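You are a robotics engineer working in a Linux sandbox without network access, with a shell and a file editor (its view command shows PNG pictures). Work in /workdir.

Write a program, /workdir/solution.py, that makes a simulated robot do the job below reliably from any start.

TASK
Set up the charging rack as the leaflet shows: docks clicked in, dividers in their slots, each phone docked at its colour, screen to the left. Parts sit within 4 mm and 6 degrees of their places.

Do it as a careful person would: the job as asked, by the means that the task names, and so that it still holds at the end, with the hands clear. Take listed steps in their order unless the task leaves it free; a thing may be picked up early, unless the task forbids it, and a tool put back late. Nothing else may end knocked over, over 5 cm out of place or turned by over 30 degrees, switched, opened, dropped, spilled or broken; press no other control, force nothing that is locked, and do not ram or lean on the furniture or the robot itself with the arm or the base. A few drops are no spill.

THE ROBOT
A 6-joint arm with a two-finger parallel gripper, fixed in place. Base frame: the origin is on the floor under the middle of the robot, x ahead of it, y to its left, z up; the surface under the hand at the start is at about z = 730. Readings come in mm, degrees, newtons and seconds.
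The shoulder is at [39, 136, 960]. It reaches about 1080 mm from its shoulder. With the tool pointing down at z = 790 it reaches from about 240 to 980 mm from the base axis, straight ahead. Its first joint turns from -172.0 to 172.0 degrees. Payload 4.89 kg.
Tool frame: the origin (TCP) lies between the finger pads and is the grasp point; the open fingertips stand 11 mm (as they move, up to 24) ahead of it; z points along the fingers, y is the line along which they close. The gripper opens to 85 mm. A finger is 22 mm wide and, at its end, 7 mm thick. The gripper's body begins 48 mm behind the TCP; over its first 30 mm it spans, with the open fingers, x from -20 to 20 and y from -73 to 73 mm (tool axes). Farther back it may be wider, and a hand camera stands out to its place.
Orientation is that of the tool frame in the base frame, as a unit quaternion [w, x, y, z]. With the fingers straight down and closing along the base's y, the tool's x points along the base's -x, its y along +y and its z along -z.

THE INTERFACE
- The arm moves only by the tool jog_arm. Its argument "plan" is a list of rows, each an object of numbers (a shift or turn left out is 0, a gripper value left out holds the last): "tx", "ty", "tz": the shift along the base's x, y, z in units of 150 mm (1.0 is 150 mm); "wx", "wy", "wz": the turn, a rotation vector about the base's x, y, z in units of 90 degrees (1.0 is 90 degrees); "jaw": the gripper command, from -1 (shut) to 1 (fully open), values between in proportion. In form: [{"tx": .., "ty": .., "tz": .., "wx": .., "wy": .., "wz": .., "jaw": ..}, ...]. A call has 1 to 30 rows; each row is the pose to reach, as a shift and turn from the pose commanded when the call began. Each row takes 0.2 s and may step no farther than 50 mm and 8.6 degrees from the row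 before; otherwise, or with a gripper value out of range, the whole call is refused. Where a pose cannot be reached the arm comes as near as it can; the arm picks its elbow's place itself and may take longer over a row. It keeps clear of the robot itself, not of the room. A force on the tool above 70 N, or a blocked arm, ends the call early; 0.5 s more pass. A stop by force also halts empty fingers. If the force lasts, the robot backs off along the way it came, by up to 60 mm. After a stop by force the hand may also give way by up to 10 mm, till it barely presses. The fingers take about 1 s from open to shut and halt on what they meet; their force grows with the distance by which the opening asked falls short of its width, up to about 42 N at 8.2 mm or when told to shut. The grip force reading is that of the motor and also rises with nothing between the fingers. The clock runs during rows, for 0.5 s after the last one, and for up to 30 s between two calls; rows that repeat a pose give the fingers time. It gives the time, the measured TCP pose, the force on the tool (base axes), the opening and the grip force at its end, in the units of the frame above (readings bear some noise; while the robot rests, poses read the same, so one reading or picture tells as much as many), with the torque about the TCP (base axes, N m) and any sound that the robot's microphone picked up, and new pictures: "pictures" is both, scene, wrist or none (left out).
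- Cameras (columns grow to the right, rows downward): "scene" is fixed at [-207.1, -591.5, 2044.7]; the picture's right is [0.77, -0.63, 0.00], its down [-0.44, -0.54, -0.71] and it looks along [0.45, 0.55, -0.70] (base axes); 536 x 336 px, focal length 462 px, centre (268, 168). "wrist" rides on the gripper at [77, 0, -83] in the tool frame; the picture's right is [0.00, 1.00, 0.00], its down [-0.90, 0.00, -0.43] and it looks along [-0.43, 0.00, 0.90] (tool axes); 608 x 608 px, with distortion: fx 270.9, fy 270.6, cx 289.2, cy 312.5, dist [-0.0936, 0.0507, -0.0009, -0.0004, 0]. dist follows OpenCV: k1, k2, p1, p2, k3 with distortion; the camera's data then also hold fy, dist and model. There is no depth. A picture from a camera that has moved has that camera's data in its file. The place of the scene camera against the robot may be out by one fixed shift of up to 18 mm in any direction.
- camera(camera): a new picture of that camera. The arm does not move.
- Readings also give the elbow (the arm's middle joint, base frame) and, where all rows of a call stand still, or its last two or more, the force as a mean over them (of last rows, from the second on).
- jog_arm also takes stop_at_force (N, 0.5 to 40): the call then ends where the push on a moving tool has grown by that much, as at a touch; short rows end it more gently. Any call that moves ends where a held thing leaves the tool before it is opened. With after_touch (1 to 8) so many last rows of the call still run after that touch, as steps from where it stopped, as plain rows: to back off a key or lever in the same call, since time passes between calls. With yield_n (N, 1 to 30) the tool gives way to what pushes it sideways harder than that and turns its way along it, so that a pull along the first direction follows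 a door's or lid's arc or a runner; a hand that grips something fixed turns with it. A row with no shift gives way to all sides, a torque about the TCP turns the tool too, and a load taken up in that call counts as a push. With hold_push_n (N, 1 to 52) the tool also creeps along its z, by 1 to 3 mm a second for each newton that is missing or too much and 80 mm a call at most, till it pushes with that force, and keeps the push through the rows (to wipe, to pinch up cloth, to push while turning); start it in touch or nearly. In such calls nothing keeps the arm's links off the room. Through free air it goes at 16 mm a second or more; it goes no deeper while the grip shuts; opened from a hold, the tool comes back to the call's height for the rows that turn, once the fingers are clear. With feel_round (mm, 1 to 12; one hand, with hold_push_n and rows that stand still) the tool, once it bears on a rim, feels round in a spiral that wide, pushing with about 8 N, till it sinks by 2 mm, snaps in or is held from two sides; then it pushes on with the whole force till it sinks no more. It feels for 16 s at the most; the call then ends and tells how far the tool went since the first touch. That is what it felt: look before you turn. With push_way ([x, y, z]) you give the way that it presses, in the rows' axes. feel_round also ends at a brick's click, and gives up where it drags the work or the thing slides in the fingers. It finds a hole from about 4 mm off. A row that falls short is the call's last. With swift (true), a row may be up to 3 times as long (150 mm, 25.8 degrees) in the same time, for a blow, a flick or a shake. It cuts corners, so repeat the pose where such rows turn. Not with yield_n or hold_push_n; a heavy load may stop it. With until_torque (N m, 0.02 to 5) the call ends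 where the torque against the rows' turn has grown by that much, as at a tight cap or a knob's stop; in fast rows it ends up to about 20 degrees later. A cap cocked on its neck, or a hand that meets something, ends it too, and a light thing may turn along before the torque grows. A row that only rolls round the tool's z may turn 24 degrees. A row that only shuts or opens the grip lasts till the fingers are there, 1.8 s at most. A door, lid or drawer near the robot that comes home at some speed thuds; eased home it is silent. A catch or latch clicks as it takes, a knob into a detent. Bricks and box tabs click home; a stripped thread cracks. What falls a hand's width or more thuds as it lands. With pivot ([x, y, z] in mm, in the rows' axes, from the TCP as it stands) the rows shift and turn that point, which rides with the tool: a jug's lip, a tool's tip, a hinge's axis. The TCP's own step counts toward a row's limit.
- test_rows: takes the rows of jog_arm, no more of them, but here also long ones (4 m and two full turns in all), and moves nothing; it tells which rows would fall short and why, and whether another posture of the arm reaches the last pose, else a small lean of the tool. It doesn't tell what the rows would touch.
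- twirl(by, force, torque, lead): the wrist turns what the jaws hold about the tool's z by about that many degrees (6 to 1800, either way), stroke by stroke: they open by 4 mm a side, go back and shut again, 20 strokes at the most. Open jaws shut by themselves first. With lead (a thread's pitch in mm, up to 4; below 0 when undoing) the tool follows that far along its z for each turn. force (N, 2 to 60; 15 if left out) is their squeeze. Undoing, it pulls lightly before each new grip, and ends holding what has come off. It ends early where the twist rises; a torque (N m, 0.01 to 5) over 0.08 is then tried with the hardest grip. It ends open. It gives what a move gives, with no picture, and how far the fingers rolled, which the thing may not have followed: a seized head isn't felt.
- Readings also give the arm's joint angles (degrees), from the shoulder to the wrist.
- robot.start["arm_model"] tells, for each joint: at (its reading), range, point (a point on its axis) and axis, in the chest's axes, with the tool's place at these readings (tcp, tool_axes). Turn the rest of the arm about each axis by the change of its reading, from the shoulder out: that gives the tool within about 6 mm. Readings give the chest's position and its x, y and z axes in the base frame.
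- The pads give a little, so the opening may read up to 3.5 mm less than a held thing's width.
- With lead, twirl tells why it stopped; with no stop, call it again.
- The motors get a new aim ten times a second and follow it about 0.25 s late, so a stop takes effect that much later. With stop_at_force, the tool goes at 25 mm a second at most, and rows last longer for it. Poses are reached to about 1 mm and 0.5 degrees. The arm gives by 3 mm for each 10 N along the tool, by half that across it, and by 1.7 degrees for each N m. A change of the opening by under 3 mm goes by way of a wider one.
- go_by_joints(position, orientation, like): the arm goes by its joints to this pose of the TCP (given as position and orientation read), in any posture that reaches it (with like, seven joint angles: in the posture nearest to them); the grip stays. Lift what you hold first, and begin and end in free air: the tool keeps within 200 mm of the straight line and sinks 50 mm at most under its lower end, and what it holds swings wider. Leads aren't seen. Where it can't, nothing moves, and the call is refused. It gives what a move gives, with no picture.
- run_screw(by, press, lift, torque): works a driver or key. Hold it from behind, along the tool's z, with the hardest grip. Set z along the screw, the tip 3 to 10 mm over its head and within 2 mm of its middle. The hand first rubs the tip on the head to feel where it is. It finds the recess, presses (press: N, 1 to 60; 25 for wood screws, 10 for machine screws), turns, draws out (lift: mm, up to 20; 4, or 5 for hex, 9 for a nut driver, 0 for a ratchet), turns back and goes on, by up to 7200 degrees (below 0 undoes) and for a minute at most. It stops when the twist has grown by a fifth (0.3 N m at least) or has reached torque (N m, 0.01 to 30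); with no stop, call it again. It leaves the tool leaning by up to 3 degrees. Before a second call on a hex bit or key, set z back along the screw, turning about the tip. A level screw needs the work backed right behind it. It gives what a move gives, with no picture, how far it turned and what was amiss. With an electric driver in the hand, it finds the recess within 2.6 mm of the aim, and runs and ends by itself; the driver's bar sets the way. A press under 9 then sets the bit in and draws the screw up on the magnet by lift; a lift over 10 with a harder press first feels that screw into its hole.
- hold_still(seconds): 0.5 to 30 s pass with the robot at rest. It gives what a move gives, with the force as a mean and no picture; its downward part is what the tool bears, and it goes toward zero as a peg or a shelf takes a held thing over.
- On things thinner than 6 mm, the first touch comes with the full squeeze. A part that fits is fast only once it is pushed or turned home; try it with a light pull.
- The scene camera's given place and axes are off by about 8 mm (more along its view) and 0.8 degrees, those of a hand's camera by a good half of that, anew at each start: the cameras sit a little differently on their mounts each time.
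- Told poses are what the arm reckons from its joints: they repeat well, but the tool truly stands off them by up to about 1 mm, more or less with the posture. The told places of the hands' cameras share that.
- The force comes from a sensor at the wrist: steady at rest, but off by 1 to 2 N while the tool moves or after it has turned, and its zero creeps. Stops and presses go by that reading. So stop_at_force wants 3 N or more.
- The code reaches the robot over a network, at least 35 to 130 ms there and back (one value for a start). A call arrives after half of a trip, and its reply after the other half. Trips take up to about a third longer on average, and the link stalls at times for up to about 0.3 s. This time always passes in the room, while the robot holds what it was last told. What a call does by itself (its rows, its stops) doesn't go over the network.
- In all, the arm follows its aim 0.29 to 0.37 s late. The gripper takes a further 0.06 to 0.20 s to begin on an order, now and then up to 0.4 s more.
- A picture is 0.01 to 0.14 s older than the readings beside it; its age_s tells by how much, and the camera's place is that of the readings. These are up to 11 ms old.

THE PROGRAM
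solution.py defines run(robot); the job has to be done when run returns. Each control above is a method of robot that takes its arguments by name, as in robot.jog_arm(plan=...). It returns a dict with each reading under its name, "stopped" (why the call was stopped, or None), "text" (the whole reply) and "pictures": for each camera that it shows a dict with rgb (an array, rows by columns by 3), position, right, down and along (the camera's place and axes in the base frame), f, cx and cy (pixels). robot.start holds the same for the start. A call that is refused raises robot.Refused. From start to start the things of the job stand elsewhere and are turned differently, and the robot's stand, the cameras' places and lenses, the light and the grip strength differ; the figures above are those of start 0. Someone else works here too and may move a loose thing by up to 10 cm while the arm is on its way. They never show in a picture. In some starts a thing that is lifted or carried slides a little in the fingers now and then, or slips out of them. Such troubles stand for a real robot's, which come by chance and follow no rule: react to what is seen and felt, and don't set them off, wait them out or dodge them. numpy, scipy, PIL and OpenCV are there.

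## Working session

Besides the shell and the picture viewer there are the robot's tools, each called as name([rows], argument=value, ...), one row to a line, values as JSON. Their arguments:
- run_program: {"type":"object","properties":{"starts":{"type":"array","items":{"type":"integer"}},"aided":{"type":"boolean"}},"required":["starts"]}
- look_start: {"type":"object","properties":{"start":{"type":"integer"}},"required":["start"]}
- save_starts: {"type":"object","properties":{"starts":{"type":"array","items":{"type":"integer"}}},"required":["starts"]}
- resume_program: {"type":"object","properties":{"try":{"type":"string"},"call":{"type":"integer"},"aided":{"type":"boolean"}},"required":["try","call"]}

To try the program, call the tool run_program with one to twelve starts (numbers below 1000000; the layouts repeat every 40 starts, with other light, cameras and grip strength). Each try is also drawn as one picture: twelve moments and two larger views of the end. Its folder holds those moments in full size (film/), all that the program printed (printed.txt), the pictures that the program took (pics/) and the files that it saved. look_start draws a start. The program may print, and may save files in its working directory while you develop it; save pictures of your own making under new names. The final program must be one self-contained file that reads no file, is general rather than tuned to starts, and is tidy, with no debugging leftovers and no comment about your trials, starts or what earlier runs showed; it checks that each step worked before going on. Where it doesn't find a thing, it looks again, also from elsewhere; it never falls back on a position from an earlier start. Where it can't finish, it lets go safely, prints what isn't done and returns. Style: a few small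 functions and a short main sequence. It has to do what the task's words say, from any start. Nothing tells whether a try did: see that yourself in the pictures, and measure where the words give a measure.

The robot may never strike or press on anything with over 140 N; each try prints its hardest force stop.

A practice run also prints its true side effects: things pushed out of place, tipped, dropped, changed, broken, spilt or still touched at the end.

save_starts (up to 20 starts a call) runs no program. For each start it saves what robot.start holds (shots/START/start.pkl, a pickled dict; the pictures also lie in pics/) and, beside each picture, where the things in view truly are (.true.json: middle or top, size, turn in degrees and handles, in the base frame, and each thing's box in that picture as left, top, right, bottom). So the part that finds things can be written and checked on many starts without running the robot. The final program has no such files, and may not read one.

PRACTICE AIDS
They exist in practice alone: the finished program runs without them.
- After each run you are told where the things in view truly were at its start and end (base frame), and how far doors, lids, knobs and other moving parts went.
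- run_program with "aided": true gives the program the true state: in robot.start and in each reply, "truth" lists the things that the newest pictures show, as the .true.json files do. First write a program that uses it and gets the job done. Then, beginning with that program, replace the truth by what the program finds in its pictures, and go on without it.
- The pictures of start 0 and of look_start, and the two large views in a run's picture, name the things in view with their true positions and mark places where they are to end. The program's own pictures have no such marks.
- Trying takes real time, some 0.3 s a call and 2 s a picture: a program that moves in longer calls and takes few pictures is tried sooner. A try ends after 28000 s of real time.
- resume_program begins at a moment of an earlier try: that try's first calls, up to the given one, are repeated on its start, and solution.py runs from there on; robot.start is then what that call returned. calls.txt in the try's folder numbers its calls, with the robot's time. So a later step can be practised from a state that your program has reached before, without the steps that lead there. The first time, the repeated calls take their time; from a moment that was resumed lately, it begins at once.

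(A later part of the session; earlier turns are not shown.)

```bash
cd /workdir && cat src/d_see.py
```

```text
# ---------------------------------------------------------------- finding things

class Evidence:
    """What the views show beyond the things that are known."""

    def __init__(self, views, known):
        self.layers = []
        for view in views:
            depth, paint = view.expected(known)
            self.layers.append((view, depth, np.take_along_axis(view.like, paint.astype(int)[None], 0)[0]))

    def gains(self, points, paints):
        """For each view: which points it shows, and how much better the paints suit them."""
        weights = np.where(paints == PAINTS.index("glass"), 0.3, 1)
        for view, depth, before in self.layers:
            pixels = view.pixels(points)
            seen = view.inside(pixels)
            u, v = np.moveaxis(np.where(seen[..., None], pixels + 0.5, 0).astype(int), -1, 0)
            seen &= norm(points - view.eye, axis=-1) < depth[v, u] + 2
            yield view, seen, weights * np.tanh(np.float32(view.like[paints, v, u] - before[v, u]) / CLEARLY)

    def weigh(self, shape, poses):
        """For each pose of the shape: the pixels that speak for it less those against it,
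        and the pixels that have a say."""
        spots, areas, paints = shape.spots
        points, areas = mapped(poses, spots), areas @ np.swapaxes(poses[:, :3, :3], 1, 2)
        net, voting = 0.0, 0.0
        for view, seen, gain in self.gains(points, paints):
            back = view.eye - points
            size = seen * np.maximum((areas * back).sum(-1), 0) / norm(back, axis=-1) ** 3 * view.focal.prod()
            net, voting = net + (size * gain).sum(-1), voting + (size * (0.8 * np.abs(gain) + 0.2)).sum(-1)
        return net, voting

    def seeds(self, shape, heights, area, count):
        """Separate points in `area`, a box, where the views agree on the shape's paint."""
        spans = [np.arange(-reach, reach, 4.0) + middle for middle, reach in zip(place(area)[:2], extent(area))]
        grid = np.stack(np.meshgrid(*spans, heights, indexing="ij"), -1)
        votes = [(seen * gain, seen) for _, seen, gain in self.gains(grid, shape.paints[0])]
        score = sum(vote for vote, _ in votes) / (sum(seen for _, seen in votes) + 0.25 * len(votes) + 0.25)
        score = ndimage.gaussian_filter(np.maximum(score, 0) ** 2, (shape.size.max() / 50,) * 2 + (0,))
        peaks = (score == ndimage.maximum_filter(score, (19, 19, 99))) & (score > 0.01)
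        return grid[peaks][np.argsort(-score[peaks])[:count]]

    def climb(self, shape, poses, spread, keep=1, rounds=14, brood=20):
        """The best thing that small random steps from the `keep` best of `poses` lead to."""
        chance = np.random.default_rng(0)
        poses = np.array(poses)
        poses = poses[np.argsort(-self.weigh(shape, poses)[0])[:keep]]
        for scale in np.geomspace(1, 0.1, rounds):
            steps = chance.normal(size=(brood, len(poses), 6)) * spread * scale
            steps *= chance.random(steps.shape) < 0.6
            steps[0] = 0
            trials = stepped(poses, steps)
            if spread[2]:
                trials = above_table(shape, trials)
            score = self.weigh(shape, trials.reshape(-1, 4, 4))[0].reshape(brood, -1)
            poses = trials[score.argmax(0), np.arange(len(poses))]
        return Thing(shape, poses[score.max(0).argmax()])

    def worth(self, thing):
        return self.weigh(thing.shape, thing.pose[None])[0][0]

    def supports(self, shape, poses):
        """For each pose: from 1, where all pixels speak for the shape, to -1, where all speak against it."""
        net, voting = self.weigh(shape, poses)
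        return net / (voting + 50)

    def support(self, thing):
        return self.supports(thing.shape, thing.pose[None])[0]


def stepped(poses, steps):
    """The poses, turned about their own places and shifted; both in the base's axes."""
    moved = turn(*np.moveaxis(steps[..., 3:], -1, 0)) @ poses
    moved[..., :3, 3] = place(poses) + steps[..., :3]
    return moved


def above_table(shape, poses):
    """The poses, raised where the shape would sink into the table."""
    poses[..., 2, 3] += np.maximum(TABLE - mapped(poses, shape.corners)[..., 2].min(-1), 0)
    return poses


def outline(view, thing, others):
    """The visible points of the thing's outline, their outward directions and their paints."""
    points, a, b, index = thing.shape.edges
    radius, paints = thing.shape.rounded * (index == 0), thing.shape.paints[index]
    points, a, b = mapped(thing.pose, points), a @ thing.pose[:3, :3].T, b @ thing.pose[:3, :3].T
    back = view.eye - points
    outward = unit(np.cross(np.cross(a, b), back))
    outward *= np.sign((outward * (a + b)).sum(1))[:, None]
    keep = (a * back).sum(1) * (b * back).sum(1) < 0
    points, outward = (points + radius[:, None] * outward)[keep], outward[keep]
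    seen = view.sees(points, thing.solids) | (radius[keep] > 0)
    seen &= view.sees(points, others) & view.sees(points + 1.5 * outward, others)
    return points[seen], outward[seen], np.cross(a, b)[keep][seen], paints[keep][seen]


def match_edges(view, thing, others, span):
    """Finds the thing's outline in the picture, up to `span` mm from where it is expected.
    Gives the points in the thing's frame, their pixels and the edges' normals there."""
    points, outward, along, paints = outline(view, thing, others)
    at = view.pixels(points)
    tangent = unit(view.pixels(points + along) - at)
    normal = view.pixels(points + outward) - at
    normal -= tangent * (normal * tangent).sum(1)[:, None]
    reach = np.clip(span * norm(normal, axis=1), 1.5, 14)[:, None]
    normal = unit(normal)
    ticks = np.arange(-17, 17.1, 0.5)
    lines = (at[:, None] + ticks[:, None] * normal[:, None])[None] + np.multiply.outer([-1, 0, 1], tangent)[:, :, None]
    v, u = lines[..., 1], lines[..., 0]
    sample = functools.partial(ndimage.map_coordinates, output=float, order=1)
    colour = np.stack([sample(view.image[..., k], [v, u]).mean(0) for k in range(3)], -1)
    own = sample(view.like, [np.broadcast_to(paints[:, None], u[1].shape), v[1], u[1]])
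    slope = norm(ndimage.gaussian_filter1d(colour, 1.5, axis=1, order=1), axis=2)
    leaves = np.clip((np.roll(own, 4, axis=1) - np.roll(own, -4, axis=1)) / CLEARLY, 0.02, 1)
    peak = (slope >= np.roll(slope, 1, axis=1)) & (slope > np.roll(slope, -1, axis=1)) & (np.abs(ticks) <= reach)
    score = peak * np.sqrt(slope) * leaves * np.exp(-(ticks / reach) ** 2)
    best, rows = score.argmax(1), np.arange(len(points))
    low, top, high = (slope[rows, best + k] for k in (-1, 0, 1))
    offset = ticks[best] + 0.25 * (low - high) / np.minimum(low - 2 * top + high, -1e-6)
    found = (score[rows, best] > 0.2) & (top > 2.5)
    return mapped(inv(thing.pose), points[found]), (at + offset[:, None] * normal)[found], normal[found], len(points)


def misfits(view, pose, match):
    points, pixels, normals, _ = match
    return ((view.pixels(mapped(pose, points)) - pixels) * normals).sum(1)


def softened(errors, scale):
    """Errors whose squares add up to a cost that outliers hardly raise."""
    return np.sign(errors) * np.sqrt(np.log1p((errors / scale) ** 2))


def fit(things, views, known, slack, spans=(4, 2.5, 1.5), frame=None):
    """Moves the things, as one body, onto their edges in the views. `slack` tells how far
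    they are likely to be off along and about the axes of `frame`, by default the first's own.
    Gives the share of the outline that matches in the end."""
    frame = things[0].pose if frame is None else frame
    starts, step = [thing.pose for thing in things], np.zeros(6)

    def poses(step):
        return [frame @ nudge(step * slack) @ inv(frame) @ start for start in starts]

    def errors(step):
        moved = poses(step)
        return np.concatenate([misfits(view, moved[k], match) for view, k, match in matches])

    for span in spans:
        matches = [(view, k, match_edges(view, thing, solids_of(set(known) - {thing}), span))
                   for view in views for k, thing in enumerate(things)]
        trust = np.sqrt(40 / (40 + len(errors(step))))
        step = least_squares(lambda step: np.r_[trust * softened(errors(step), 0.25 * span + 0.3), step], step).x
        for thing, pose in zip(things, poses(step)):
            thing.pose = pose
    return (np.abs(errors(step)) < 1).sum() / (sum(match[3] for _, _, match in matches) + 3)


def calibrate(rack, views, known):
    """Fits the rack's pose together with the camera's seat on the hand, and gives the latter."""
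    start, step = rack.pose, np.zeros(12)

    def errors(step):
        rack.pose = start @ nudge(step[:6] * [9, 9, 9, 0.2, 0.2, 3])
        for view in views:
            view.pose = view.told @ nudge(step[6:] * [5, 5, 5, 0.5, 0.5, 0.5])
        return np.concatenate([misfits(view, rack.pose, match) for view, match in zip(views, matches)])

    for spans in ((6, 3, 2), None, None):
        matches = []
        for view in views:
            seen = Thing(RACK, rack.pose)
            if spans:
                seen = Evidence([view], []).climb(RACK, [rack.pose], (8, 8, 0, 0, 0, 1))
                fit([seen], [view], known, [5, 5, 5, 0.5, 0.5, 1], spans)
            matches.append(match_edges(view, seen, solids_of(set(known) - {rack}), 1.5))
        step = least_squares(lambda step: np.r_[softened(errors(step), 3 if spans else 0.7), step], step).x
        errors(step)   # leaves the rack and the views at the best fit
    dbg('calibrated', step[6:] * [5, 5, 5, 0.5, 0.5, 0.5], step_of(rack.pose))
    return inv(views[0].told) @ views[0].pose


def standing(evidence, shape, height, spins, around):
    """Likely things of this shape that stand flat, with their origin at `height`."""
    offsets = list(itertools.product((-20, 20), range(-90, 91, 30), [0]))
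    return [evidence.climb(shape, [shift(*seed) @ turn(z=spin) @ shift(*offset)
                                   for spin in spins for offset in offsets], (12, 12, 0, 0, 0, 6), keep=2)
            for seed in evidence.seeds(shape, [height], box((900, 900, 1), around), 8)]


def find_rack(view):
    """The rack, or None."""
    evidence = Evidence([view], [])
    found = standing(evidence, RACK, TABLE + 21, range(-30, 31, 15), place(view.tool) + [100, 0, 0])
    rack = max(found, key=evidence.support, default=None)
    if rack is None or evidence.support(rack) < 0.45:
        return None
    dbg('rack', evidence.support(rack))
    return rack if fit([rack], [view], [], [8, 8, 8, 0.5, 0.5, 3], (8, 5, 3, 2)) > 0.3 else None


def read_labels(views, rack):
    """The phones' shapes in the order of the rack's colour labels, from the left."""
    labels = mapped(rack.pose, place(RACK.boxes[-6:]))
    paints = np.array([[phone.paints[0]] for phone in PHONES])
    match = sum(seen * gain for _, seen, gain in Evidence(views, []).gains(labels, paints))
    return [PHONES[k] for k in linear_sum_assignment(match.T, maximize=True)[1]]


def stock(evidence, shape, poses):
    """For each pose of a holder: how well the views support the better half of its parts, and their shapes."""
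    spots = (poses[:, None] @ shape.places).reshape(-1, 4, 4)
    supports = {part: evidence.supports(part, spots).reshape(len(poses), -1) for part in set(shape.parts)}
    for table in np.stack([supports[part] for part in shape.parts], -1):
        places, parts = linear_sum_assignment(table, maximize=True)
        yield np.sort(table[places, parts])[len(places) // 2:].mean(), [shape.parts[k] for k in parts]


def find_holder(views, known, shape, around):
    """The holder of this shape followed by the parts that stand in it, or None."""
    evidence = Evidence(views, known)
    found = [holder.pose for holder in standing(evidence, shape, TABLE + 18, range(0, 180, 15), around)]
    if not found:
        return None
    poses = (np.array(found)[:, None, None] @ shift(y=np.arange(-24, 25, 4)) @ turn(z=[[0], [180]])).reshape(-1, 4, 4)
    merits, shapes = zip(*stock(evidence, shape, poses))
    merits = np.c_[merits, evidence.supports(shape, poses)]
    best = merits.sum(1).argmax()
    dbg('holder', merits[best].round(2).tolist())
    if merits[best].min() < 0.3:
        return None
    holder = Thing(shape, poses[best])
    parts = [Thing(part, holder.pose @ spot, holder) for part, spot in zip(shapes[best], shape.places)]
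    dbg('stock', *[PAINTS[part.shape.paints[0]][0] + '%.1f' % evidence.support(part) for part in parts])
    group = [holder, *(part for part in parts if evidence.support(part) > 0.6 * merits[best, 0])]
    fit(group, views, [*known, *group], [4, 4, 0.3, 0.1, 0.1, 2], (6, 4, 2.5, 1.5))
    return group


def facings(views, known, phone):
    """For each of the phone's flips: the pixels on its dark features that are dark, less those of its colour."""
    poses, others = phone.pose @ phone.shape.flips, solids_of(set(known) - {phone})
    points, areas = mapped(poses, FEATURES[:, :3]), FEATURES[:, 3:] @ np.swapaxes(poses[:, :3, :3], 1, 2)
    points, areas, net = points.reshape(-1, 3), areas.reshape(-1, 3), np.zeros(points[..., 0].size)
    for view in views:
        # Seen at a low angle the glass is a mirror, so such views count for little.
        slant = dot(unit(areas), unit(view.eye - points))
        seen = view.sees(points, others) & (slant > 0)
        u, v = np.rint(view.pixels(points[seen])).astype(int).T
        like = np.float32(view.like[:, v, u])
        dark = like[[PAINTS.index("glass"), PAINTS.index("black")]].max(0) - like[phone.shape.paints[0]]
        size = norm(areas, axis=1) * slant ** 3 * view.focal.prod() / norm(view.eye - points, axis=1) ** 2
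        net[seen] += size[seen] * np.tanh(dark / CLEARLY)
    return net.reshape(len(poses), -1).sum(1)


def screen_lead(views, known, phone):
    """How much better the phone fits the views facing as it does than turned round."""
    return facings(views, known, phone) @ [1, 0, 0, -1]


def face(views, known, group):
    """Turns the phone holder and its phones, which all face one way, to where the views show the screens."""
    lead = sum(screen_lead(views, known, phone) for phone in group[1:])
    dbg('stock facing', lead)
    for thing in group:
        thing.pose = thing.pose @ turn(z=180 * (lead < 0))


def follow_holder(views, known, group):
    """Moves a holder and the parts in it to where the views show them."""
    evidence, holder = Evidence(views, set(known) - set(group)), group[0]
    span = range(-120, 121, 20)
    poses = [shift(x, y) @ holder.pose @ turn(z=spin) for x in span for y in span for spin in (-30, -15, 0, 15, 30)]
    starts = [thing.pose for thing in group]
    options = []
    for pose in (holder.pose, evidence.climb(holder.shape, poses, (12, 12, 0, 0, 0, 6), keep=3).pose):
        for thing, start in zip(group, starts):
            thing.pose = pose @ inv(starts[0]) @ start
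        fit([holder], views, known, [4, 6, 0.1, 0.05, 0.05, 2], (10, 6, 3, 2))
        options.append(holder.pose @ inv(starts[0]))
    move = max([np.eye(4), *options], key=lambda move: sum(
        evidence.worth(Thing(thing.shape, move @ start)) for thing, start in zip(group, starts)))
    for thing, start in zip(group, starts):
        thing.pose = move @ start
    dbg('followed', step_of(inv(starts[0]) @ holder.pose))


def levelled(shape, pose):
    """The pose, tipped so that one of its axes is upright, and on the table if it is nearly there."""
    axis = np.abs(pose[2, :3]).argmax()
    pose = placed_at(turn(*righting(pose[:3, axis] * np.sign(pose[2, axis]))) @ pose, place(pose))
    height = lowest(pose @ shape.solids) - TABLE
    return shift(z=-height) @ pose if height < 7 else pose


def is_level(part):
    return np.abs(part.pose[2, :3]).max() > 0.9999


def fit_loose(part, views, known, tilt):
    """Fits a part that lies about; `tilt` tells how far it may be turned unless it lies level."""
    slack = [3, 3, 0.3, 0.03, 0.03, 4] if is_level(part) else [2, 2, 2, tilt, tilt, tilt]
    return fit([part], views, known, slack, frame=shift(*place(part.pose)))


def outline_share(part, views, known):
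    """The share of a part's outline that the views show, given some play in its slot."""
    return fit([Thing(part.shape, part.pose)], views, set(known) - {part}, [0.7, 0.7, 0.5, 1.5, 1, 0.5], (2.5, 1.5))


def sighted(evidence, shape, area):
    """Things of this shape, turned any way, that the colours suggest in `area`."""
    chance = np.random.default_rng(1)
    for seed in evidence.seeds(shape, TABLE + np.array([4, 15, 30, 50, 75]), area, 12):
        steps = np.c_[chance.normal(size=(600, 3)) * shape.size.max() / [7, 7, 14],
                      Rotation.random(600, rng=chance).as_rotvec(degrees=True)]
        sides = np.repeat([np.eye(4), turn(x=90), turn(x=-90), turn(y=90)], 150, axis=0)
        level = turn(z=chance.uniform(0, 360, 600)) @ sides
        on_table = shift(*(seed + steps[:, :3] / 2)[:, :2].T) @ level
        on_top = shift(*(seed + steps[:, :3] * [1.5, 1.5, 0]).T) @ level
        poses = above_table(shape, np.concatenate([stepped(shift(*seed), steps), on_table, on_top]))
        yield evidence.climb(shape, poses, (5, 5, 3, 12, 12, 12), 8)


def can_rest(part, known):
    """Whether the part's core is clear of the known things, and it lies on one of them or on the table."""
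    core = part.solids[None, :1] @ box((1, 1, 1))
    inside = collides(core, solids_of(known), -1)[0]
    touches = collides(part.solids[None], solids_of(thing for thing in known if thing.shape is not LEAFLET), 5)[0]
    return not inside and (touches or lowest(part.solids) < TABLE + 6)


def find_loose(views, known, shape, area, hints):
    """The likeliest part of this shape: one of `hints` or one that lies in `area`. None if there is none."""
    evidence, merits, shares = Evidence(views, known), {}, {}

    def judge(part):
        """Notes the part's merit and tells whether it is beyond doubt."""
        if evidence.support(part) < (0.1 if part.base else 0.35):
            return False
        shares[part] = outline_share(part, views, known) if part.base else fit_loose(part, views, known, 6)
        if not can_rest(part, known):
            return False
        merits[part] = shares[part] * evidence.worth(part) * (1.3 if part.base else 1.15 if is_level(part) else 1)
        dbg('candidate', place(part.pose), shares[part], evidence.support(part), evidence.worth(part))
        return shares[part] * evidence.support(part) > 0.55 and evidence.worth(part) > 1200

    certain = any(map(judge, itertools.chain(hints, sighted(evidence, shape, area))))
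    leaders = sorted(merits, key=merits.get, reverse=True)[:1 if certain else 2]
    for pose in (part.pose @ flip for part in leaders if not part.base for flip in shape.flips):
        free = evidence.climb(shape, above_table(shape, np.array([pose] * 3)), (3, 3, 2, 8, 8, 8), 3)
        judge(Thing(shape, levelled(shape, free.pose)))
        judge(free)
    dbg('loose', shape.name, np.sort(list(merits.values()))[::-1][:6].round())
    best = max((part for part in merits if shares[part] > 0.35 and merits[part] > 100), key=merits.get, default=None)
    if best and shape in PHONES and not best.base:
        dbg('flips', facings(views, known, best))
        best.pose = best.pose @ shape.flips[facings(views, known, best).argmax()]
    return best


def find_leaflets(views, known, around):
    """The leaflets, which lean back on their stands."""
    span = range(-720, 721, 40)
    poses = [shift(around[0] + x, around[1] + y, TABLE) @ turn(y=28) for x in span for y in span if abs(x) < 450]
    leaflets = []
    for _ in range(3):
        evidence = Evidence(views, known + leaflets)
        foot = evidence.climb(LEAFLET_FOOT, poses, (20, 20, 0, 0, 0, 3), keep=4)
        if evidence.support(foot) > 0.4:
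            leaflets.append(Thing(LEAFLET, foot.pose))
            fit(leaflets[-1:], views, known, [8, 8, 0.1, 0.02, 0.1, 1], (12, 8, 5, 3), shift(*place(foot.pose)))
    return leaflets


def support_of(views, thing, known):
    return Evidence(views, set(known) - {thing}).support(thing)
```

```bash
cd /workdir && cat src/z_job.py
```

```text
# ---------------------------------------------------------------- the job

# Views as target in the rack's frame, distance, and the arguments of `pointing`.
CALIBRATION = [((0, 0, 0), 240, *angles) for angles in
               ((0, 0, 0), (85, 0, 0), (0, 30, 0), (-85, 0, 0), (0, -15, 25), (0, 5, -25))]
SURVEY = [((60, -290, 0), 320, -25, 15), ((140, -60, 0), 320, -10, 20), ((0, 0, 0), 430, 0, 5),
          ((140, 120, 0), 320, 15, 20), ((40, 270, 40), 300, 50, 15)]
ALONG_RACK = [((0, y, 100), 260, 85, 35) for y in (80, -60)]
SEARCH = [(0, 0), (0, 0), (3, 0), (-3, 0), (0, 3), (0, -3)]   # where a hole is sought, one after the other
TOUCH = 5.0   # newtons; a harder push may shift a part in the fingers
HOME = 2.5    # a part that stands less than this too high is at its full depth
PLUG = 6.0    # how far a dock's plug goes into the phone
ROUNDS = 14


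def overview(y=280):
    return shift(560, y, TABLE + 350) @ pointing(0, 15)


class Job:
    """Knows where the things are and puts the parts into the rack."""

    def __init__(self, robot):
        self.arm = Arm(robot)
        self.rack = None
        self.things, self.holders, self.stages = [], [], stages_of(PHONES)
        self.held = self.grasp = None
        self.suspect = None   # where something went wrong
        self.tried = []       # small boxes at the fingertips of each grip since the last good one

    @property
    def seats(self):
        return sum(self.stages, [])

    def space(self, without=None, shunned=()):
        return Space(self.arm.reach, self.rack, [thing for thing in self.things if thing is not without], shunned)

    def group(self, base):
        return [base, *(thing for thing in self.things if thing.base is base)]

    def lose(self, part, why):
        """Gives up on where the part is, so that it is looked for again."""
        if self.held:
            self.let_go()
        self.things.remove(part)
        self.suspect = place(part.pose)
        raise Trouble(f"the {part.shape.name} {why}")

    # Looking

    def locate_rack(self):
        """Finds the rack, calibrates the camera on it and reads its labels."""
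        self.arm.go(self.arm.reach.pulled_in(shift(z=max(0, TABLE + 350 - self.arm.tool[2, 3])) @ self.arm.tool))
        for y in (280, 0, 520):
            self.arm.go(overview(y), gap=FULL_GAP)
            first = self.arm.view()
            self.rack = find_rack(first)
            if self.rack:
                break
        else:
            raise Trouble("the rack is not to be seen")
        self.things = [self.rack]
        views = [first, *self.look(CALIBRATION)]
        self.arm.mount = calibrate(self.rack, views, [])
        self.stages = stages_of(read_labels(views, self.rack))
        dbg('labels', [seat.shape.name for seat in self.stages[2]], job=self)

    def look(self, sights):
        """Takes those of the views that the hand can get to."""
        views = []
        for target, distance, *angles in sights:
            tool = self.arm.reach.pulled_in(looking(mapped(self.rack.pose, target), distance, *angles))
            if self.space().free(tool[None], hand_boxes(FULL_GAP), 15)[0]:
                self.travel(tool, FULL_GAP)
                views.append(self.arm.view())
        return views

    def look_around(self, point):
        target = mapped(inv(self.rack.pose), [*point[:2], TABLE + 20])
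        return self.look([(target, 260, *angles) for angles in ((70, 20), (0, 0), (0, 30), (-70, 20))])

    def survey(self):
        """Finds the holders, the leaflets and all the parts."""
        views, centre = self.look(SURVEY), place(self.rack.pose)
        for shape, y in zip(HOLDERS, (280, -280, 0)):
            group = find_holder(views, self.things, shape, centre)
            if not group:
                views += self.look_around(centre + [80, y, 0])
                group = find_holder(views, self.things, shape, centre)
            if not group:
                raise Trouble(f"the {shape.name} is not to be seen")
            self.holders.append(group[0])
            self.things += group
        views += self.look([(mapped(inv(self.rack.pose), place(self.holders[0].pose) + 70 * UP), 280, 0, 30)])
        face(views, self.things, self.group(self.holders[0]))
        self.things += find_leaflets(views, self.things, centre)
        self.find_missing(views)
        dbg('survey', job=self)

    def missing(self):
        return list((Counter(seat.shape for seat in self.seats) - Counter(t.shape for t in self.things)).elements())

    def find_missing(self, views):
        """Finds the parts whose places are not known, with more views where needed."""
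        for further in (None, (150, 200), (150, -200), (-150, 0), (0, 350), (0, -350)):
            if further and self.missing():
                views = views + self.look_around(mapped(self.rack.pose, (*further, 0)))[::2]
            for shape in self.missing():
                hints = [Thing(shape, holder.pose @ spot, holder)
                         for holder in self.holders if shape in holder.shape.parts for spot in holder.shape.places]
                hints += [Thing(shape, self.rack.pose @ seat.spot, self.rack)
                          for seat in self.seats if seat.shape is shape]
                part = find_loose(views, self.things, shape, self.rack.pose @ WORK_AREA, hints)
                self.things += [part] if part else []
        self.suspect = None

    def review(self):
        """Checks by pictures that every part is where it is thought to be, and finds those that are not."""
        docked = [seat for seat in self.stages[2] if seat.part]
        views = self.look(SURVEY + ALONG_RACK * bool(docked))
        for seat in docked:
            dbg('lead', seat.shape.name, screen_lead(views, self.things, seat.part))
            if screen_lead(views, self.things, seat.part) < -100:
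                seat.part.pose, seat.part = seat.part.pose @ turn(z=180), None
        if self.suspect is not None:
            for holder in self.holders:
                follow_holder(views, self.things, self.group(holder))
            views += self.look_around(self.suspect)
        # Docks and dividers that were felt home stay there; in the rack's shade they are hard to make out.
        fast = [seat.part for seat in self.stages[0] + self.stages[1]]
        for part in [t for t in self.things if t.shape in (DOCK, DIVIDER, *PHONES) and t not in fast]:
            support = support_of(views, part, self.things)
            dbg('review', part.shape.name, place(part.pose), support)
            if support < (-0.3 if part.base else 0.5):
                self.things.remove(part)
        for seat in self.seats:
            seat.part = seat.part if seat.part in self.things else None
        self.find_missing(views)
        dbg('reviewed', job=self)

    # Moving

    def travel(self, end, gap):
        """Takes the empty hand to `end`, with this opening."""
        space, body = self.space(), hand_boxes(gap)
        if abs(gap - self.arm.gap) > 3 and space.free(self.arm.tool[None], body, 0)[0]:
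            self.arm.grip(gap)
        if not self.arm.go(*space.route(self.arm.tool, end, body, 18), gap=gap):
            raise Trouble(f"the hand was stopped: {self.arm.stopped}")

    def carry(self, end):
        """Takes the held part along until the tool is at `end`."""
        load = inv(self.arm.tool) @ shift(z=[[0], [-SLIDE / 2], [-SLIDE]]) @ self.held.solids
        body = np.concatenate([hand_boxes(self.arm.gap), *load])
        arrived = self.arm.go(*self.space(self.held).route(self.arm.tool, end, body, 9))
        self.check_hold()
        if not arrived:
            raise Trouble(f"the hand was stopped: {self.arm.stopped}")

    def check_hold(self):
        """Updates the held part's pose and makes sure that it is still between the fingers."""
        self.held.pose = self.arm.tool @ inv(self.grasp.hold)
        if abs(self.arm.gap - self.grasp.width) > min(4, self.grasp.width / 2) or "left the tool" in self.arm.stopped:
            self.lose(self.held, "is not in the fingers")

    # Handling

    def choose(self, seat):
        """The part for the seat, its grasp, and whether that takes it straight in. Loose parts go first."""
        seated = [other.part for other in self.seats]
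        parts = [thing for thing in self.things if thing.shape is seat.shape and thing not in seated]
        parts.sort(key=lambda part: (part.base in self.holders, -part.pose[1, 3]))
        goals = [self.rack.pose @ seat.spot @ twin for twin in seat.shape.twins]
        failed_twice = [a for a, b in itertools.combinations(self.tried, 2) if norm(a - b) < 3]
        for part, margin in itertools.product(parts, (2.5, 0.5)):
            space = self.space(part, failed_twice)
            direct = space.grasp(part, goals, margin)
            grasp = direct or space.parking_grasp(part, goals, margin)
            if grasp:
                return part, grasp, direct is not None
        for part in parts:
            grasp = self.space(part, failed_twice).clearing_grasp(part)
            if grasp:
                return part, grasp, False
        if not parts:
            raise Trouble(f"a {seat.shape.name} is not to be seen")
        return parts[0], None, False

    def draw_clear(self, part):
        """Draws a loose part that cannot be gripped to where there is more room, with the shut fingertips."""
        self.tried = []
        with contextlib.suppress(Trouble):
            if not part.base:
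                tool = self.space(part).pressing(part, self.arm.tool)
                way = self.space(part).way_out(part, tool)
                dbg('drawing', place(way), self.arm.reach.angles(tool))
                self.travel(shift(z=16) @ tool, 0)
                self.arm.creep(shift(z=-9) @ tool, force=TOUCH, step=2)
                self.arm.go(self.arm.tool, way @ self.arm.tool, step=4, hold_push_n=TOUCH)
                dbg('drawn', place(self.arm.tool) - place(tool), self.arm.stopped)
                self.arm.go(shift(z=25) @ self.arm.tool)
        self.lose(part, "was not to be gripped where it lay")

    def confirm(self, part):
        """Corrects the part's pose by a close look."""
        view = self.arm.view()
        dbg('before pick', part.shape.name, step_of(part.pose), job=self)
        if part.base:
            slack, frame = [1.5, 1.5, 0.7, 0.05, 0.05, 0.7], shift(*place(part.pose))
            share = fit(self.group(part.base), [view], self.things, slack, frame=frame)
        else:
            if is_level(part):
                evidence = Evidence([view], set(self.things) - {part})
                moved = evidence.climb(part.shape, [part.pose] * 3, (8, 8, 0, 0, 0, 6), 3)
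                part.pose = moved.pose if evidence.support(moved) > evidence.support(part) + 0.08 else part.pose
            share = fit_loose(part, [view], self.things, 0.7)
        support = support_of([view], part, self.things)
        dbg('at pick', part.shape.name, step_of(part.pose), share, support, job=self)
        if part.base and share < 0.3:
            self.suspect = place(part.pose)
            raise Trouble(f"the {part.base.shape.name} has moved")
        if share < 0.3 or support < (0 if part.base else 0.3):
            self.lose(part, "has moved")

    def pick(self, part, grasp):
        """Takes a close look at the part and grips it."""
        tool = part.pose @ grasp.skew @ grasp.hold
        deeper = 3 * (len(self.tried) > 2)   # where grips keep missing, the fingers go in further
        self.tried += [tool @ box((2, 2, 2), (0, side * (grasp.opening / 2 + 3), tip_ahead(grasp.opening) - 5))
                       for side in (1, -1)]
        self.travel(tool @ shift(z=-STAND_OFF), grasp.opening)
        self.confirm(part)
        square, self.grasp = part.pose @ grasp.skew @ grasp.hold, grasp
        # For a thin part the fingertips go right down to what it lies on.
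        spare = lowest(square @ hand_boxes(grasp.width)) - max(lowest(part.solids), TABLE)
        tool = shift(z=-spare) @ square if -1 < spare < 4 else square
        self.arm.go(tool @ shift(z=20 - STAND_OFF))
        self.arm.creep(tool @ shift(z=deeper), force=10, step=4)
        if self.arm.stopped and place(inv(tool) @ self.arm.tool)[2] < -3:
            self.back_off()
            self.lose(part, "is not free to grip")
        self.arm.grip(grasp.width - 10)
        between_pads = step_of(inv(square) @ self.arm.tool) * [1, 0, 1, 0, 1, 0]
        self.held, self.grasp, part.base = part, grasp._replace(hold=grasp.hold @ nudge(between_pads)), None
        dbg('gripped', self.arm.gap, between_pads)
        self.check_hold()

    def lift(self):
        """Lifts the held part, and makes sure that nothing else comes with it."""
        part, tool = self.held, self.arm.tool
        lean = np.degrees(np.arcsin(part.pose[2, 1]))
        if abs(lean) < 8:
            # A part that leans in a slot would jam there, so it is set upright first.
            foot = shift(*place(part.pose)[:2], lowest(part.solids) + 6)
            tool = foot @ turn(*lean * unit(np.cross(UP, part.pose[:3, 1]))) @ inv(foot) @ tool
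        lifted = self.arm.creep(tool, shift(z=LIFT) @ tool, force=20)
        self.check_hold()
        dbg('lifted', lean, self.arm.load, part.pose[2, 1])
        if not lifted or self.arm.load > (2.9 if part.shape in PHONES else 2.1):
            self.lower(tool @ inv(self.grasp.hold))
            self.lose(part, "is stuck")

    def lower(self, goal, force=TOUCH, step=2):
        """Brings the held part straight down on `goal` until it meets this force; gives how high above it stops."""
        tool = goal @ self.grasp.hold
        self.arm.creep(placed_at(tool, [*place(tool)[:2], self.arm.tool[2, 3] - 1]), shift(z=-9) @ tool,
                       force=force, step=step)
        self.check_hold()
        dbg('lowered', force, step_of(inv(goal) @ self.held.pose), self.arm.clicked)
        return self.held.pose[2, 3] - goal[2, 3]

    def feel_rim(self, goal, entry):
        """Touches the rim beside the hole, which tells how far the held part has slid in the fingers."""
        beside = shift(y=-7) @ goal
        self.carry(shift(z=LIFT) @ beside @ self.grasp.hold)
        slid = self.lower(shift(z=entry) @ beside)
        if slid < -7:
            raise Trouble(f"the {self.held.shape.name} does not meet the rim")
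        self.grasp = self.grasp._replace(hold=inv(shift(z=-slid) @ self.held.pose) @ self.arm.tool)

    def find_hole(self, goal, entry, caught):
        """Lowers the held part on `goal`; where it meets the rim, feels round for the hole."""
        for offset in SEARCH:
            aim = shift(*offset) @ goal
            self.arm.creep(shift(z=6) @ self.arm.tool, *shift(z=[entry + 6, entry + 3]) @ aim @ self.grasp.hold,
                           force=2 * TOUCH)
            if self.lower(aim, step=1) > entry - 4:
                self.arm.feel_round(TOUCH)
                self.check_hold()
                dbg('felt', place(self.held.pose) - place(aim), self.arm.stopped)
            if self.held.pose[2, 3] - goal[2, 3] < entry - 1:
                aim = placed_at(goal, [*place(self.held.pose)[:2], goal[2, 3]])
                if self.lower(aim, 1.6 * TOUCH, step=1) < caught:
                    return
        raise Trouble(f"the {self.held.shape.name} does not go in")

    def press(self, part):
        """Presses the part home with the shut fingertips; gives how much too high it then stands."""
        tool = self.space(part).pressing(part, self.arm.tool)
        self.travel(shift(z=16) @ tool, 0)
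        for force in (10, 20):
            self.arm.creep(shift(z=-6 - force / 2) @ tool, force=force, step=3)
            height = self.arm.tool[2, 3] - tool[2, 3]
            dbg('pressed', force, height, self.arm.clicked)
            if height < HOME and self.arm.clicked:
                break
        self.arm.go(shift(z=25) @ tool)
        return height

    def insert(self, seat, goal):
        """Puts the held part into its seat."""
        part, self.arm.clicked = self.held, seat.shape is not DOCK
        self.feel_rim(goal, seat.entry)
        self.find_hole(goal, seat.entry, seat.caught)
        self.let_go()
        part.pose, part.base = goal, self.rack
        height = self.press(part)
        if abs(height) < HOME and self.arm.clicked:
            seat.part = part
        elif seat.shape in PHONES and abs(height - PLUG) < HOME:
            # It stands on the plug, so it is upside down.
            part.pose = shift(z=height) @ goal @ turn(y=180)
        else:
            self.lose(part, "does not go home")

    def set_down(self, goal):
        part = self.held
        self.carry(shift(z=LIFT) @ goal @ self.grasp.hold)
        self.lower(goal)
        part.pose = placed_at(goal, [*place(part.pose)[:2], goal[2, 3]])
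        self.let_go()
        if not is_level(part):
            self.lose(part, "has been laid over")

    def let_go(self):
        self.held = None
        self.arm.grip(self.grasp.opening)
        self.back_off()

    def back_off(self):
        self.arm.creep(self.arm.reach.pulled_in(self.arm.tool @ shift(z=-STAND_OFF)), force=30)

    def set_aside(self):
        """Frees the hand after a setback: a part that it still holds goes on the table in front of the rack."""
        part = self.held
        if part:
            with contextlib.suppress(Trouble):
                self.arm.creep(shift(z=20) @ self.arm.tool, force=20)
                self.check_hold()
                self.set_down(self.space(part).resting_place(part, self.grasp))
        if self.held:
            with contextlib.suppress(Trouble):
                self.lower(placed_at(part.pose, [*place(part.pose)[:2], TABLE]))
                self.let_go()
        if part in self.things:
            self.things.remove(part)
            self.suspect = place(part.pose)

    def fill(self, seat):
        """Takes a part to the seat, by way of the table if it needs another grip."""
        for _ in range(6):
            part, grasp, direct = self.choose(seat)
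            if not grasp:
                self.draw_clear(part)
            dbg('grasp', part.shape.name, place(part.pose), direct, grasp.width, grasp.opening, place(grasp.hold), self.arm.reach.angles(part.pose @ grasp.hold), self.arm.reach.angles(grasp.goal @ grasp.hold))
            self.pick(part, grasp)
            self.lift()
            self.tried = []
            if direct:
                self.insert(seat, grasp.goal)
            else:
                self.set_down(grasp.goal)
            if seat.part:
                return
        raise Trouble(f"the {seat.shape.name} cannot be turned the right way")

    def complete(self, seats):
        """Fills the seats in their order, looks at the result, and makes good what went wrong."""
        why = "a part does not stay in its place"
        for _ in range(ROUNDS):
            try:
                for seat in seats:
                    if not seat.part:
                        self.fill(seat)
            except Trouble as trouble:
                why = str(trouble)
                dbg('TROUBLE', why)
                print("Looking again:", why)
                self.set_aside()
            self.review()
            if all(seat.part for seat in seats):
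                return
        raise Trouble(why)


def run(robot):
    job = Job(robot)
    try:
        job.locate_rack()
        job.survey()
        seats = []
        for stage in job.stages:
            seats += stage
            job.complete(seats)
        print("The rack is set up.")
    except (Trouble, robot.Refused) as trouble:
        undone = Counter(seat.shape.name for seat in job.seats if not seat.part)
        print(f"Stopped because {trouble}. Not in the rack:", ", ".join(f"{n} x {name}" for name, n in undone.items()))
    with contextlib.suppress(Trouble, robot.Refused):
        job.set_aside()
        if job.rack:
            job.travel(overview(), FULL_GAP)
```

```bash
cd /workdir && cat tmp/o1.py tmp/o2.py tmp/l1.py tmp/ed.py; cat py; cat build.py; nproc
```

```text
# the survey again, offline, from the pictures of a try of the final program
import os; os.environ['UPTO']='z'
from kit import *
import kit,json
np.set_printoptions(precision=2,suppress=True,linewidth=200)
V=os.environ.get('V')
def dbg(*a,job=None):
    if V: print('   ',*[round(float(x),2) if isinstance(x,(float,np.floating)) else x for x in a],flush=True)
kit.dbg=dbg
R0=Run('025_start159'); v0=R0.view(R0.shots(0,40)[0]); C=inv(v0.tool)@v0.told; del R0
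def shot(f,mount,gap=85):
    p=json.load(open(f[:-3]+'json')); p['rgb']=cv2.imread(f)[...,::-1]
    told=shift(*p['position']); told[:3,:3]=np.transpose([p['right'],p['down'],p['along']])
    return View(p,mount,told@inv(C),gap)
def survey(d):
    F=sorted(glob.glob(glob.glob('runs/*'+d)[-1]+'/pics/*_wrist.png'))[1:]
    views=[shot(f,np.eye(4)) for f in F[:7]]; rack=find_rack(views[0]); mount=calibrate(rack,views,[])
    views=[shot(f,mount) for f in F[7:12]]; T=[rack]; c=place(rack.pose)
    for s in HOLDERS: T+=find_holder(views,T,s,c)
    views+=[shot(F[12],mount)]
    face(views,T,[T[1],*(t for t in T if t.base is T[1])])
    return T,views,mount,F
if __name__=='__main__':
  for d in sys.argv[1:]:
    T,views,mount,F=survey(d); pickle.dump(([(ALL.index(t.shape),t.pose,T.index(t.base) if t.base else None) for t in T],mount,F),open(f'tmp/sv_{d[-3:]}.pkl','wb'))
    L=find_leaflets(views,T,place(T[0].pose)); print(d,'leaflets',[step_of(l.pose).round().tolist() for l in L]); T+=L
    for k in range(6-sum(t.shape is DOCK for t in T)):
        hints=[Thing(DOCK,h.pose@s,h) for h in T if isinstance(h.shape,Holder) and DOCK in h.shape.parts for s in h.shape.places]
        q=find_loose(views,T,DOCK,T[0].pose@WORK_AREA,hints); print('   dock',q and step_of(q.pose)); T+=[q] if q else []
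    ims=[draw(v,T,1,None,T) for v in views]; mont(ims,3,f'tmp/m{d[-3:]}.png')
from tmp.o1 import *
def again(d):
    rows,mount,F=pickle.load(open(f'tmp/sv_{d}.pkl','rb')); T=[Thing(ALL[k],p) for k,p,b in rows]
    for t,(k,p,b) in zip(T,rows): t.base=None if b is None else T[b]
    return T,[shot(f,mount) for f in F[7:13]]
if __name__=='__main__':
  d=sys.argv[1]; T,views=again(d); T+=find_leaflets(views,T,place(T[0].pose)); area=T[0].pose@WORK_AREA
  T.append(find_loose(views,T,DOCK,area,[]))
  ev=Evidence(views,T); S=ev.seeds(DOCK,TABLE + np.array([4, 15, 30, 50, 75]),area,30); print(len(S),S[12:].round().tolist())
  for s,q in zip(S,sighted(ev,DOCK,area)):
    a=(ev.support(q),ev.worth(q)); p=place(q.pose).copy(); sh=fit_loose(q,views,T,6)
    print(s,p,'%.2f %.0f'%a,'->',place(q.pose),'share %.2f sup %.2f'%(sh,ev.support(q)),can_rest(q,T),'lowest %.1f'%lowest(q.solids),'up %.2f'%q.pose[2,2])
# offline test of find_loose at every search of logged runs
import os; os.environ['UPTO']='z'
from kit import *
import re,time
np.set_printoptions(precision=1,suppress=True,linewidth=200)
V=os.environ.get('V')
import kit
def dbg(*a,job=None):
    if V: print('   ',*[round(float(x),2) if isinstance(x,(float,np.floating)) else x for x in a])
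kit.dbg=dbg
for arg in sys.argv[1:]:
    name,*ns=arg.split(':'); R=Run(name)
    marks=[(x[0],x[1]) for x in R.S if x[1] in('survey','reviewed')]
    for n,tag in marks:
        if ns and str(n) not in ns: continue
        T=R.state(n,tag)[0]; loose=[t for t in T if t.base is None and t.shape in (DOCK,DIVIDER,*PHONES)]
        known=[t for t in T if t not in loose]
        shots=[n]
        while shots[0]-2>14 and R.L[shots[0]-2][0]=='camera' or R.L[shots[0]-3][0]=='camera' and shots[0]-3>14: shots.insert(0,shots[0]-(2 if R.L[shots[0]-2][0]=='camera' else 3))
        shots=shots[-9:] if tag!='survey' else [s for s in shots if s>15]
        views=[R.view(k) for k in shots]
        miss=list((Counter([DOCK]*6+[DIVIDER]*7+PHONES)-Counter(t.shape for t in known)).elements())
        if not miss: continue
        truth={}
        for k in shots:
            for t in R.truth(k): truth[tuple(t['centre'])]=t
        print(name,n,end=' ')
        for shape in miss:
            t0=time.time(); rack=known[0]; holders=[t for t in known if isinstance(t.shape,Holder)]
            hints=[Thing(shape,h.pose@s,h) for h in holders if shape in h.shape.parts for s in h.shape.places]+[Thing(shape,rack.pose@s.spot,rack) for s in sum(stages_of(PHONES),[]) if s.shape is shape]
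            p=find_loose(views,known,shape,rack.pose@WORK_AREA,hints)
            if p:
                known.append(p); c=mapped(p.pose,(p.shape.corners.min(0)+p.shape.corners.max(0))/2)
                ts=[t for t in truth.values() if shape.name in t['name']]
                t=min(ts,key=lambda t:norm(t['centre']-c)) if ts else None
                print('   =>',shape.name,c,'lean %.0f'%np.degrees(np.arccos(p.pose[2,2])),*(('err',np.array(t['centre'])-c,t['tilt']) if t and norm(t['centre']-c)<60 else ()),'%.0fs'%(time.time()-t0))
            else: print('   => NONE',shape.name,'%.0fs'%(time.time()-t0))
def sub(f,a,b,cnt=1):
    t=open(f).read(); assert t.count(a)>=1,(f,a); open(f,'w').write(t.replace(a,b,cnt))
def between(f,a,b,new):
    t=open(f).read(); i=t.index(a); j=t.index(b,i) if b else len(t); open(f,'w').write(t[:i]+new+t[j:])
#!/bin/sh
cd /workdir; PYTHONPATH=/workdir:$PYTHONPATH exec python -W ignore "$@"
import sys,glob,re
# usage: build.py [final | dev | exp FILE] [resume_log n]
mode=sys.argv[1] if len(sys.argv)>1 else 'dev'
files=sorted(glob.glob('/workdir/src/*.py'))
rest=sys.argv[2:]
if mode=='exp': files=[f for f in files if not f.endswith('z_job.py') or 'withjob' in open(rest[0]).read()]+[rest[0]]; rest=rest[1:]
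t=''.join(open(f).read() for f in files)
if mode=='final':
    t=re.sub(r'(?m)^\s*dbg\(.*\)\n','',t) if False else ''.join(l for l in t.splitlines(True) if not l.lstrip().startswith('dbg('))
else:
    d=open('/workdir/dev.py').read()
    if rest: d=d.replace('_RESUME=None',f'_RESUME=({rest[0]!r},{int(rest[1])})')
    import os
    if os.environ.get('DROPS'): d=d.replace('_DROPS=None','_DROPS='+os.environ['DROPS'])
    if os.environ.get('STATE'): d=d.replace('_STATE=None','_STATE='+repr(('/workdir/runs/'+os.environ['STATE'].split(':')[0],int(os.environ['STATE'].split(':')[1]))))
    t+=d
open('/workdir/solution.py','w').write(t); print(len(t.splitlines()),'lines')
2
```

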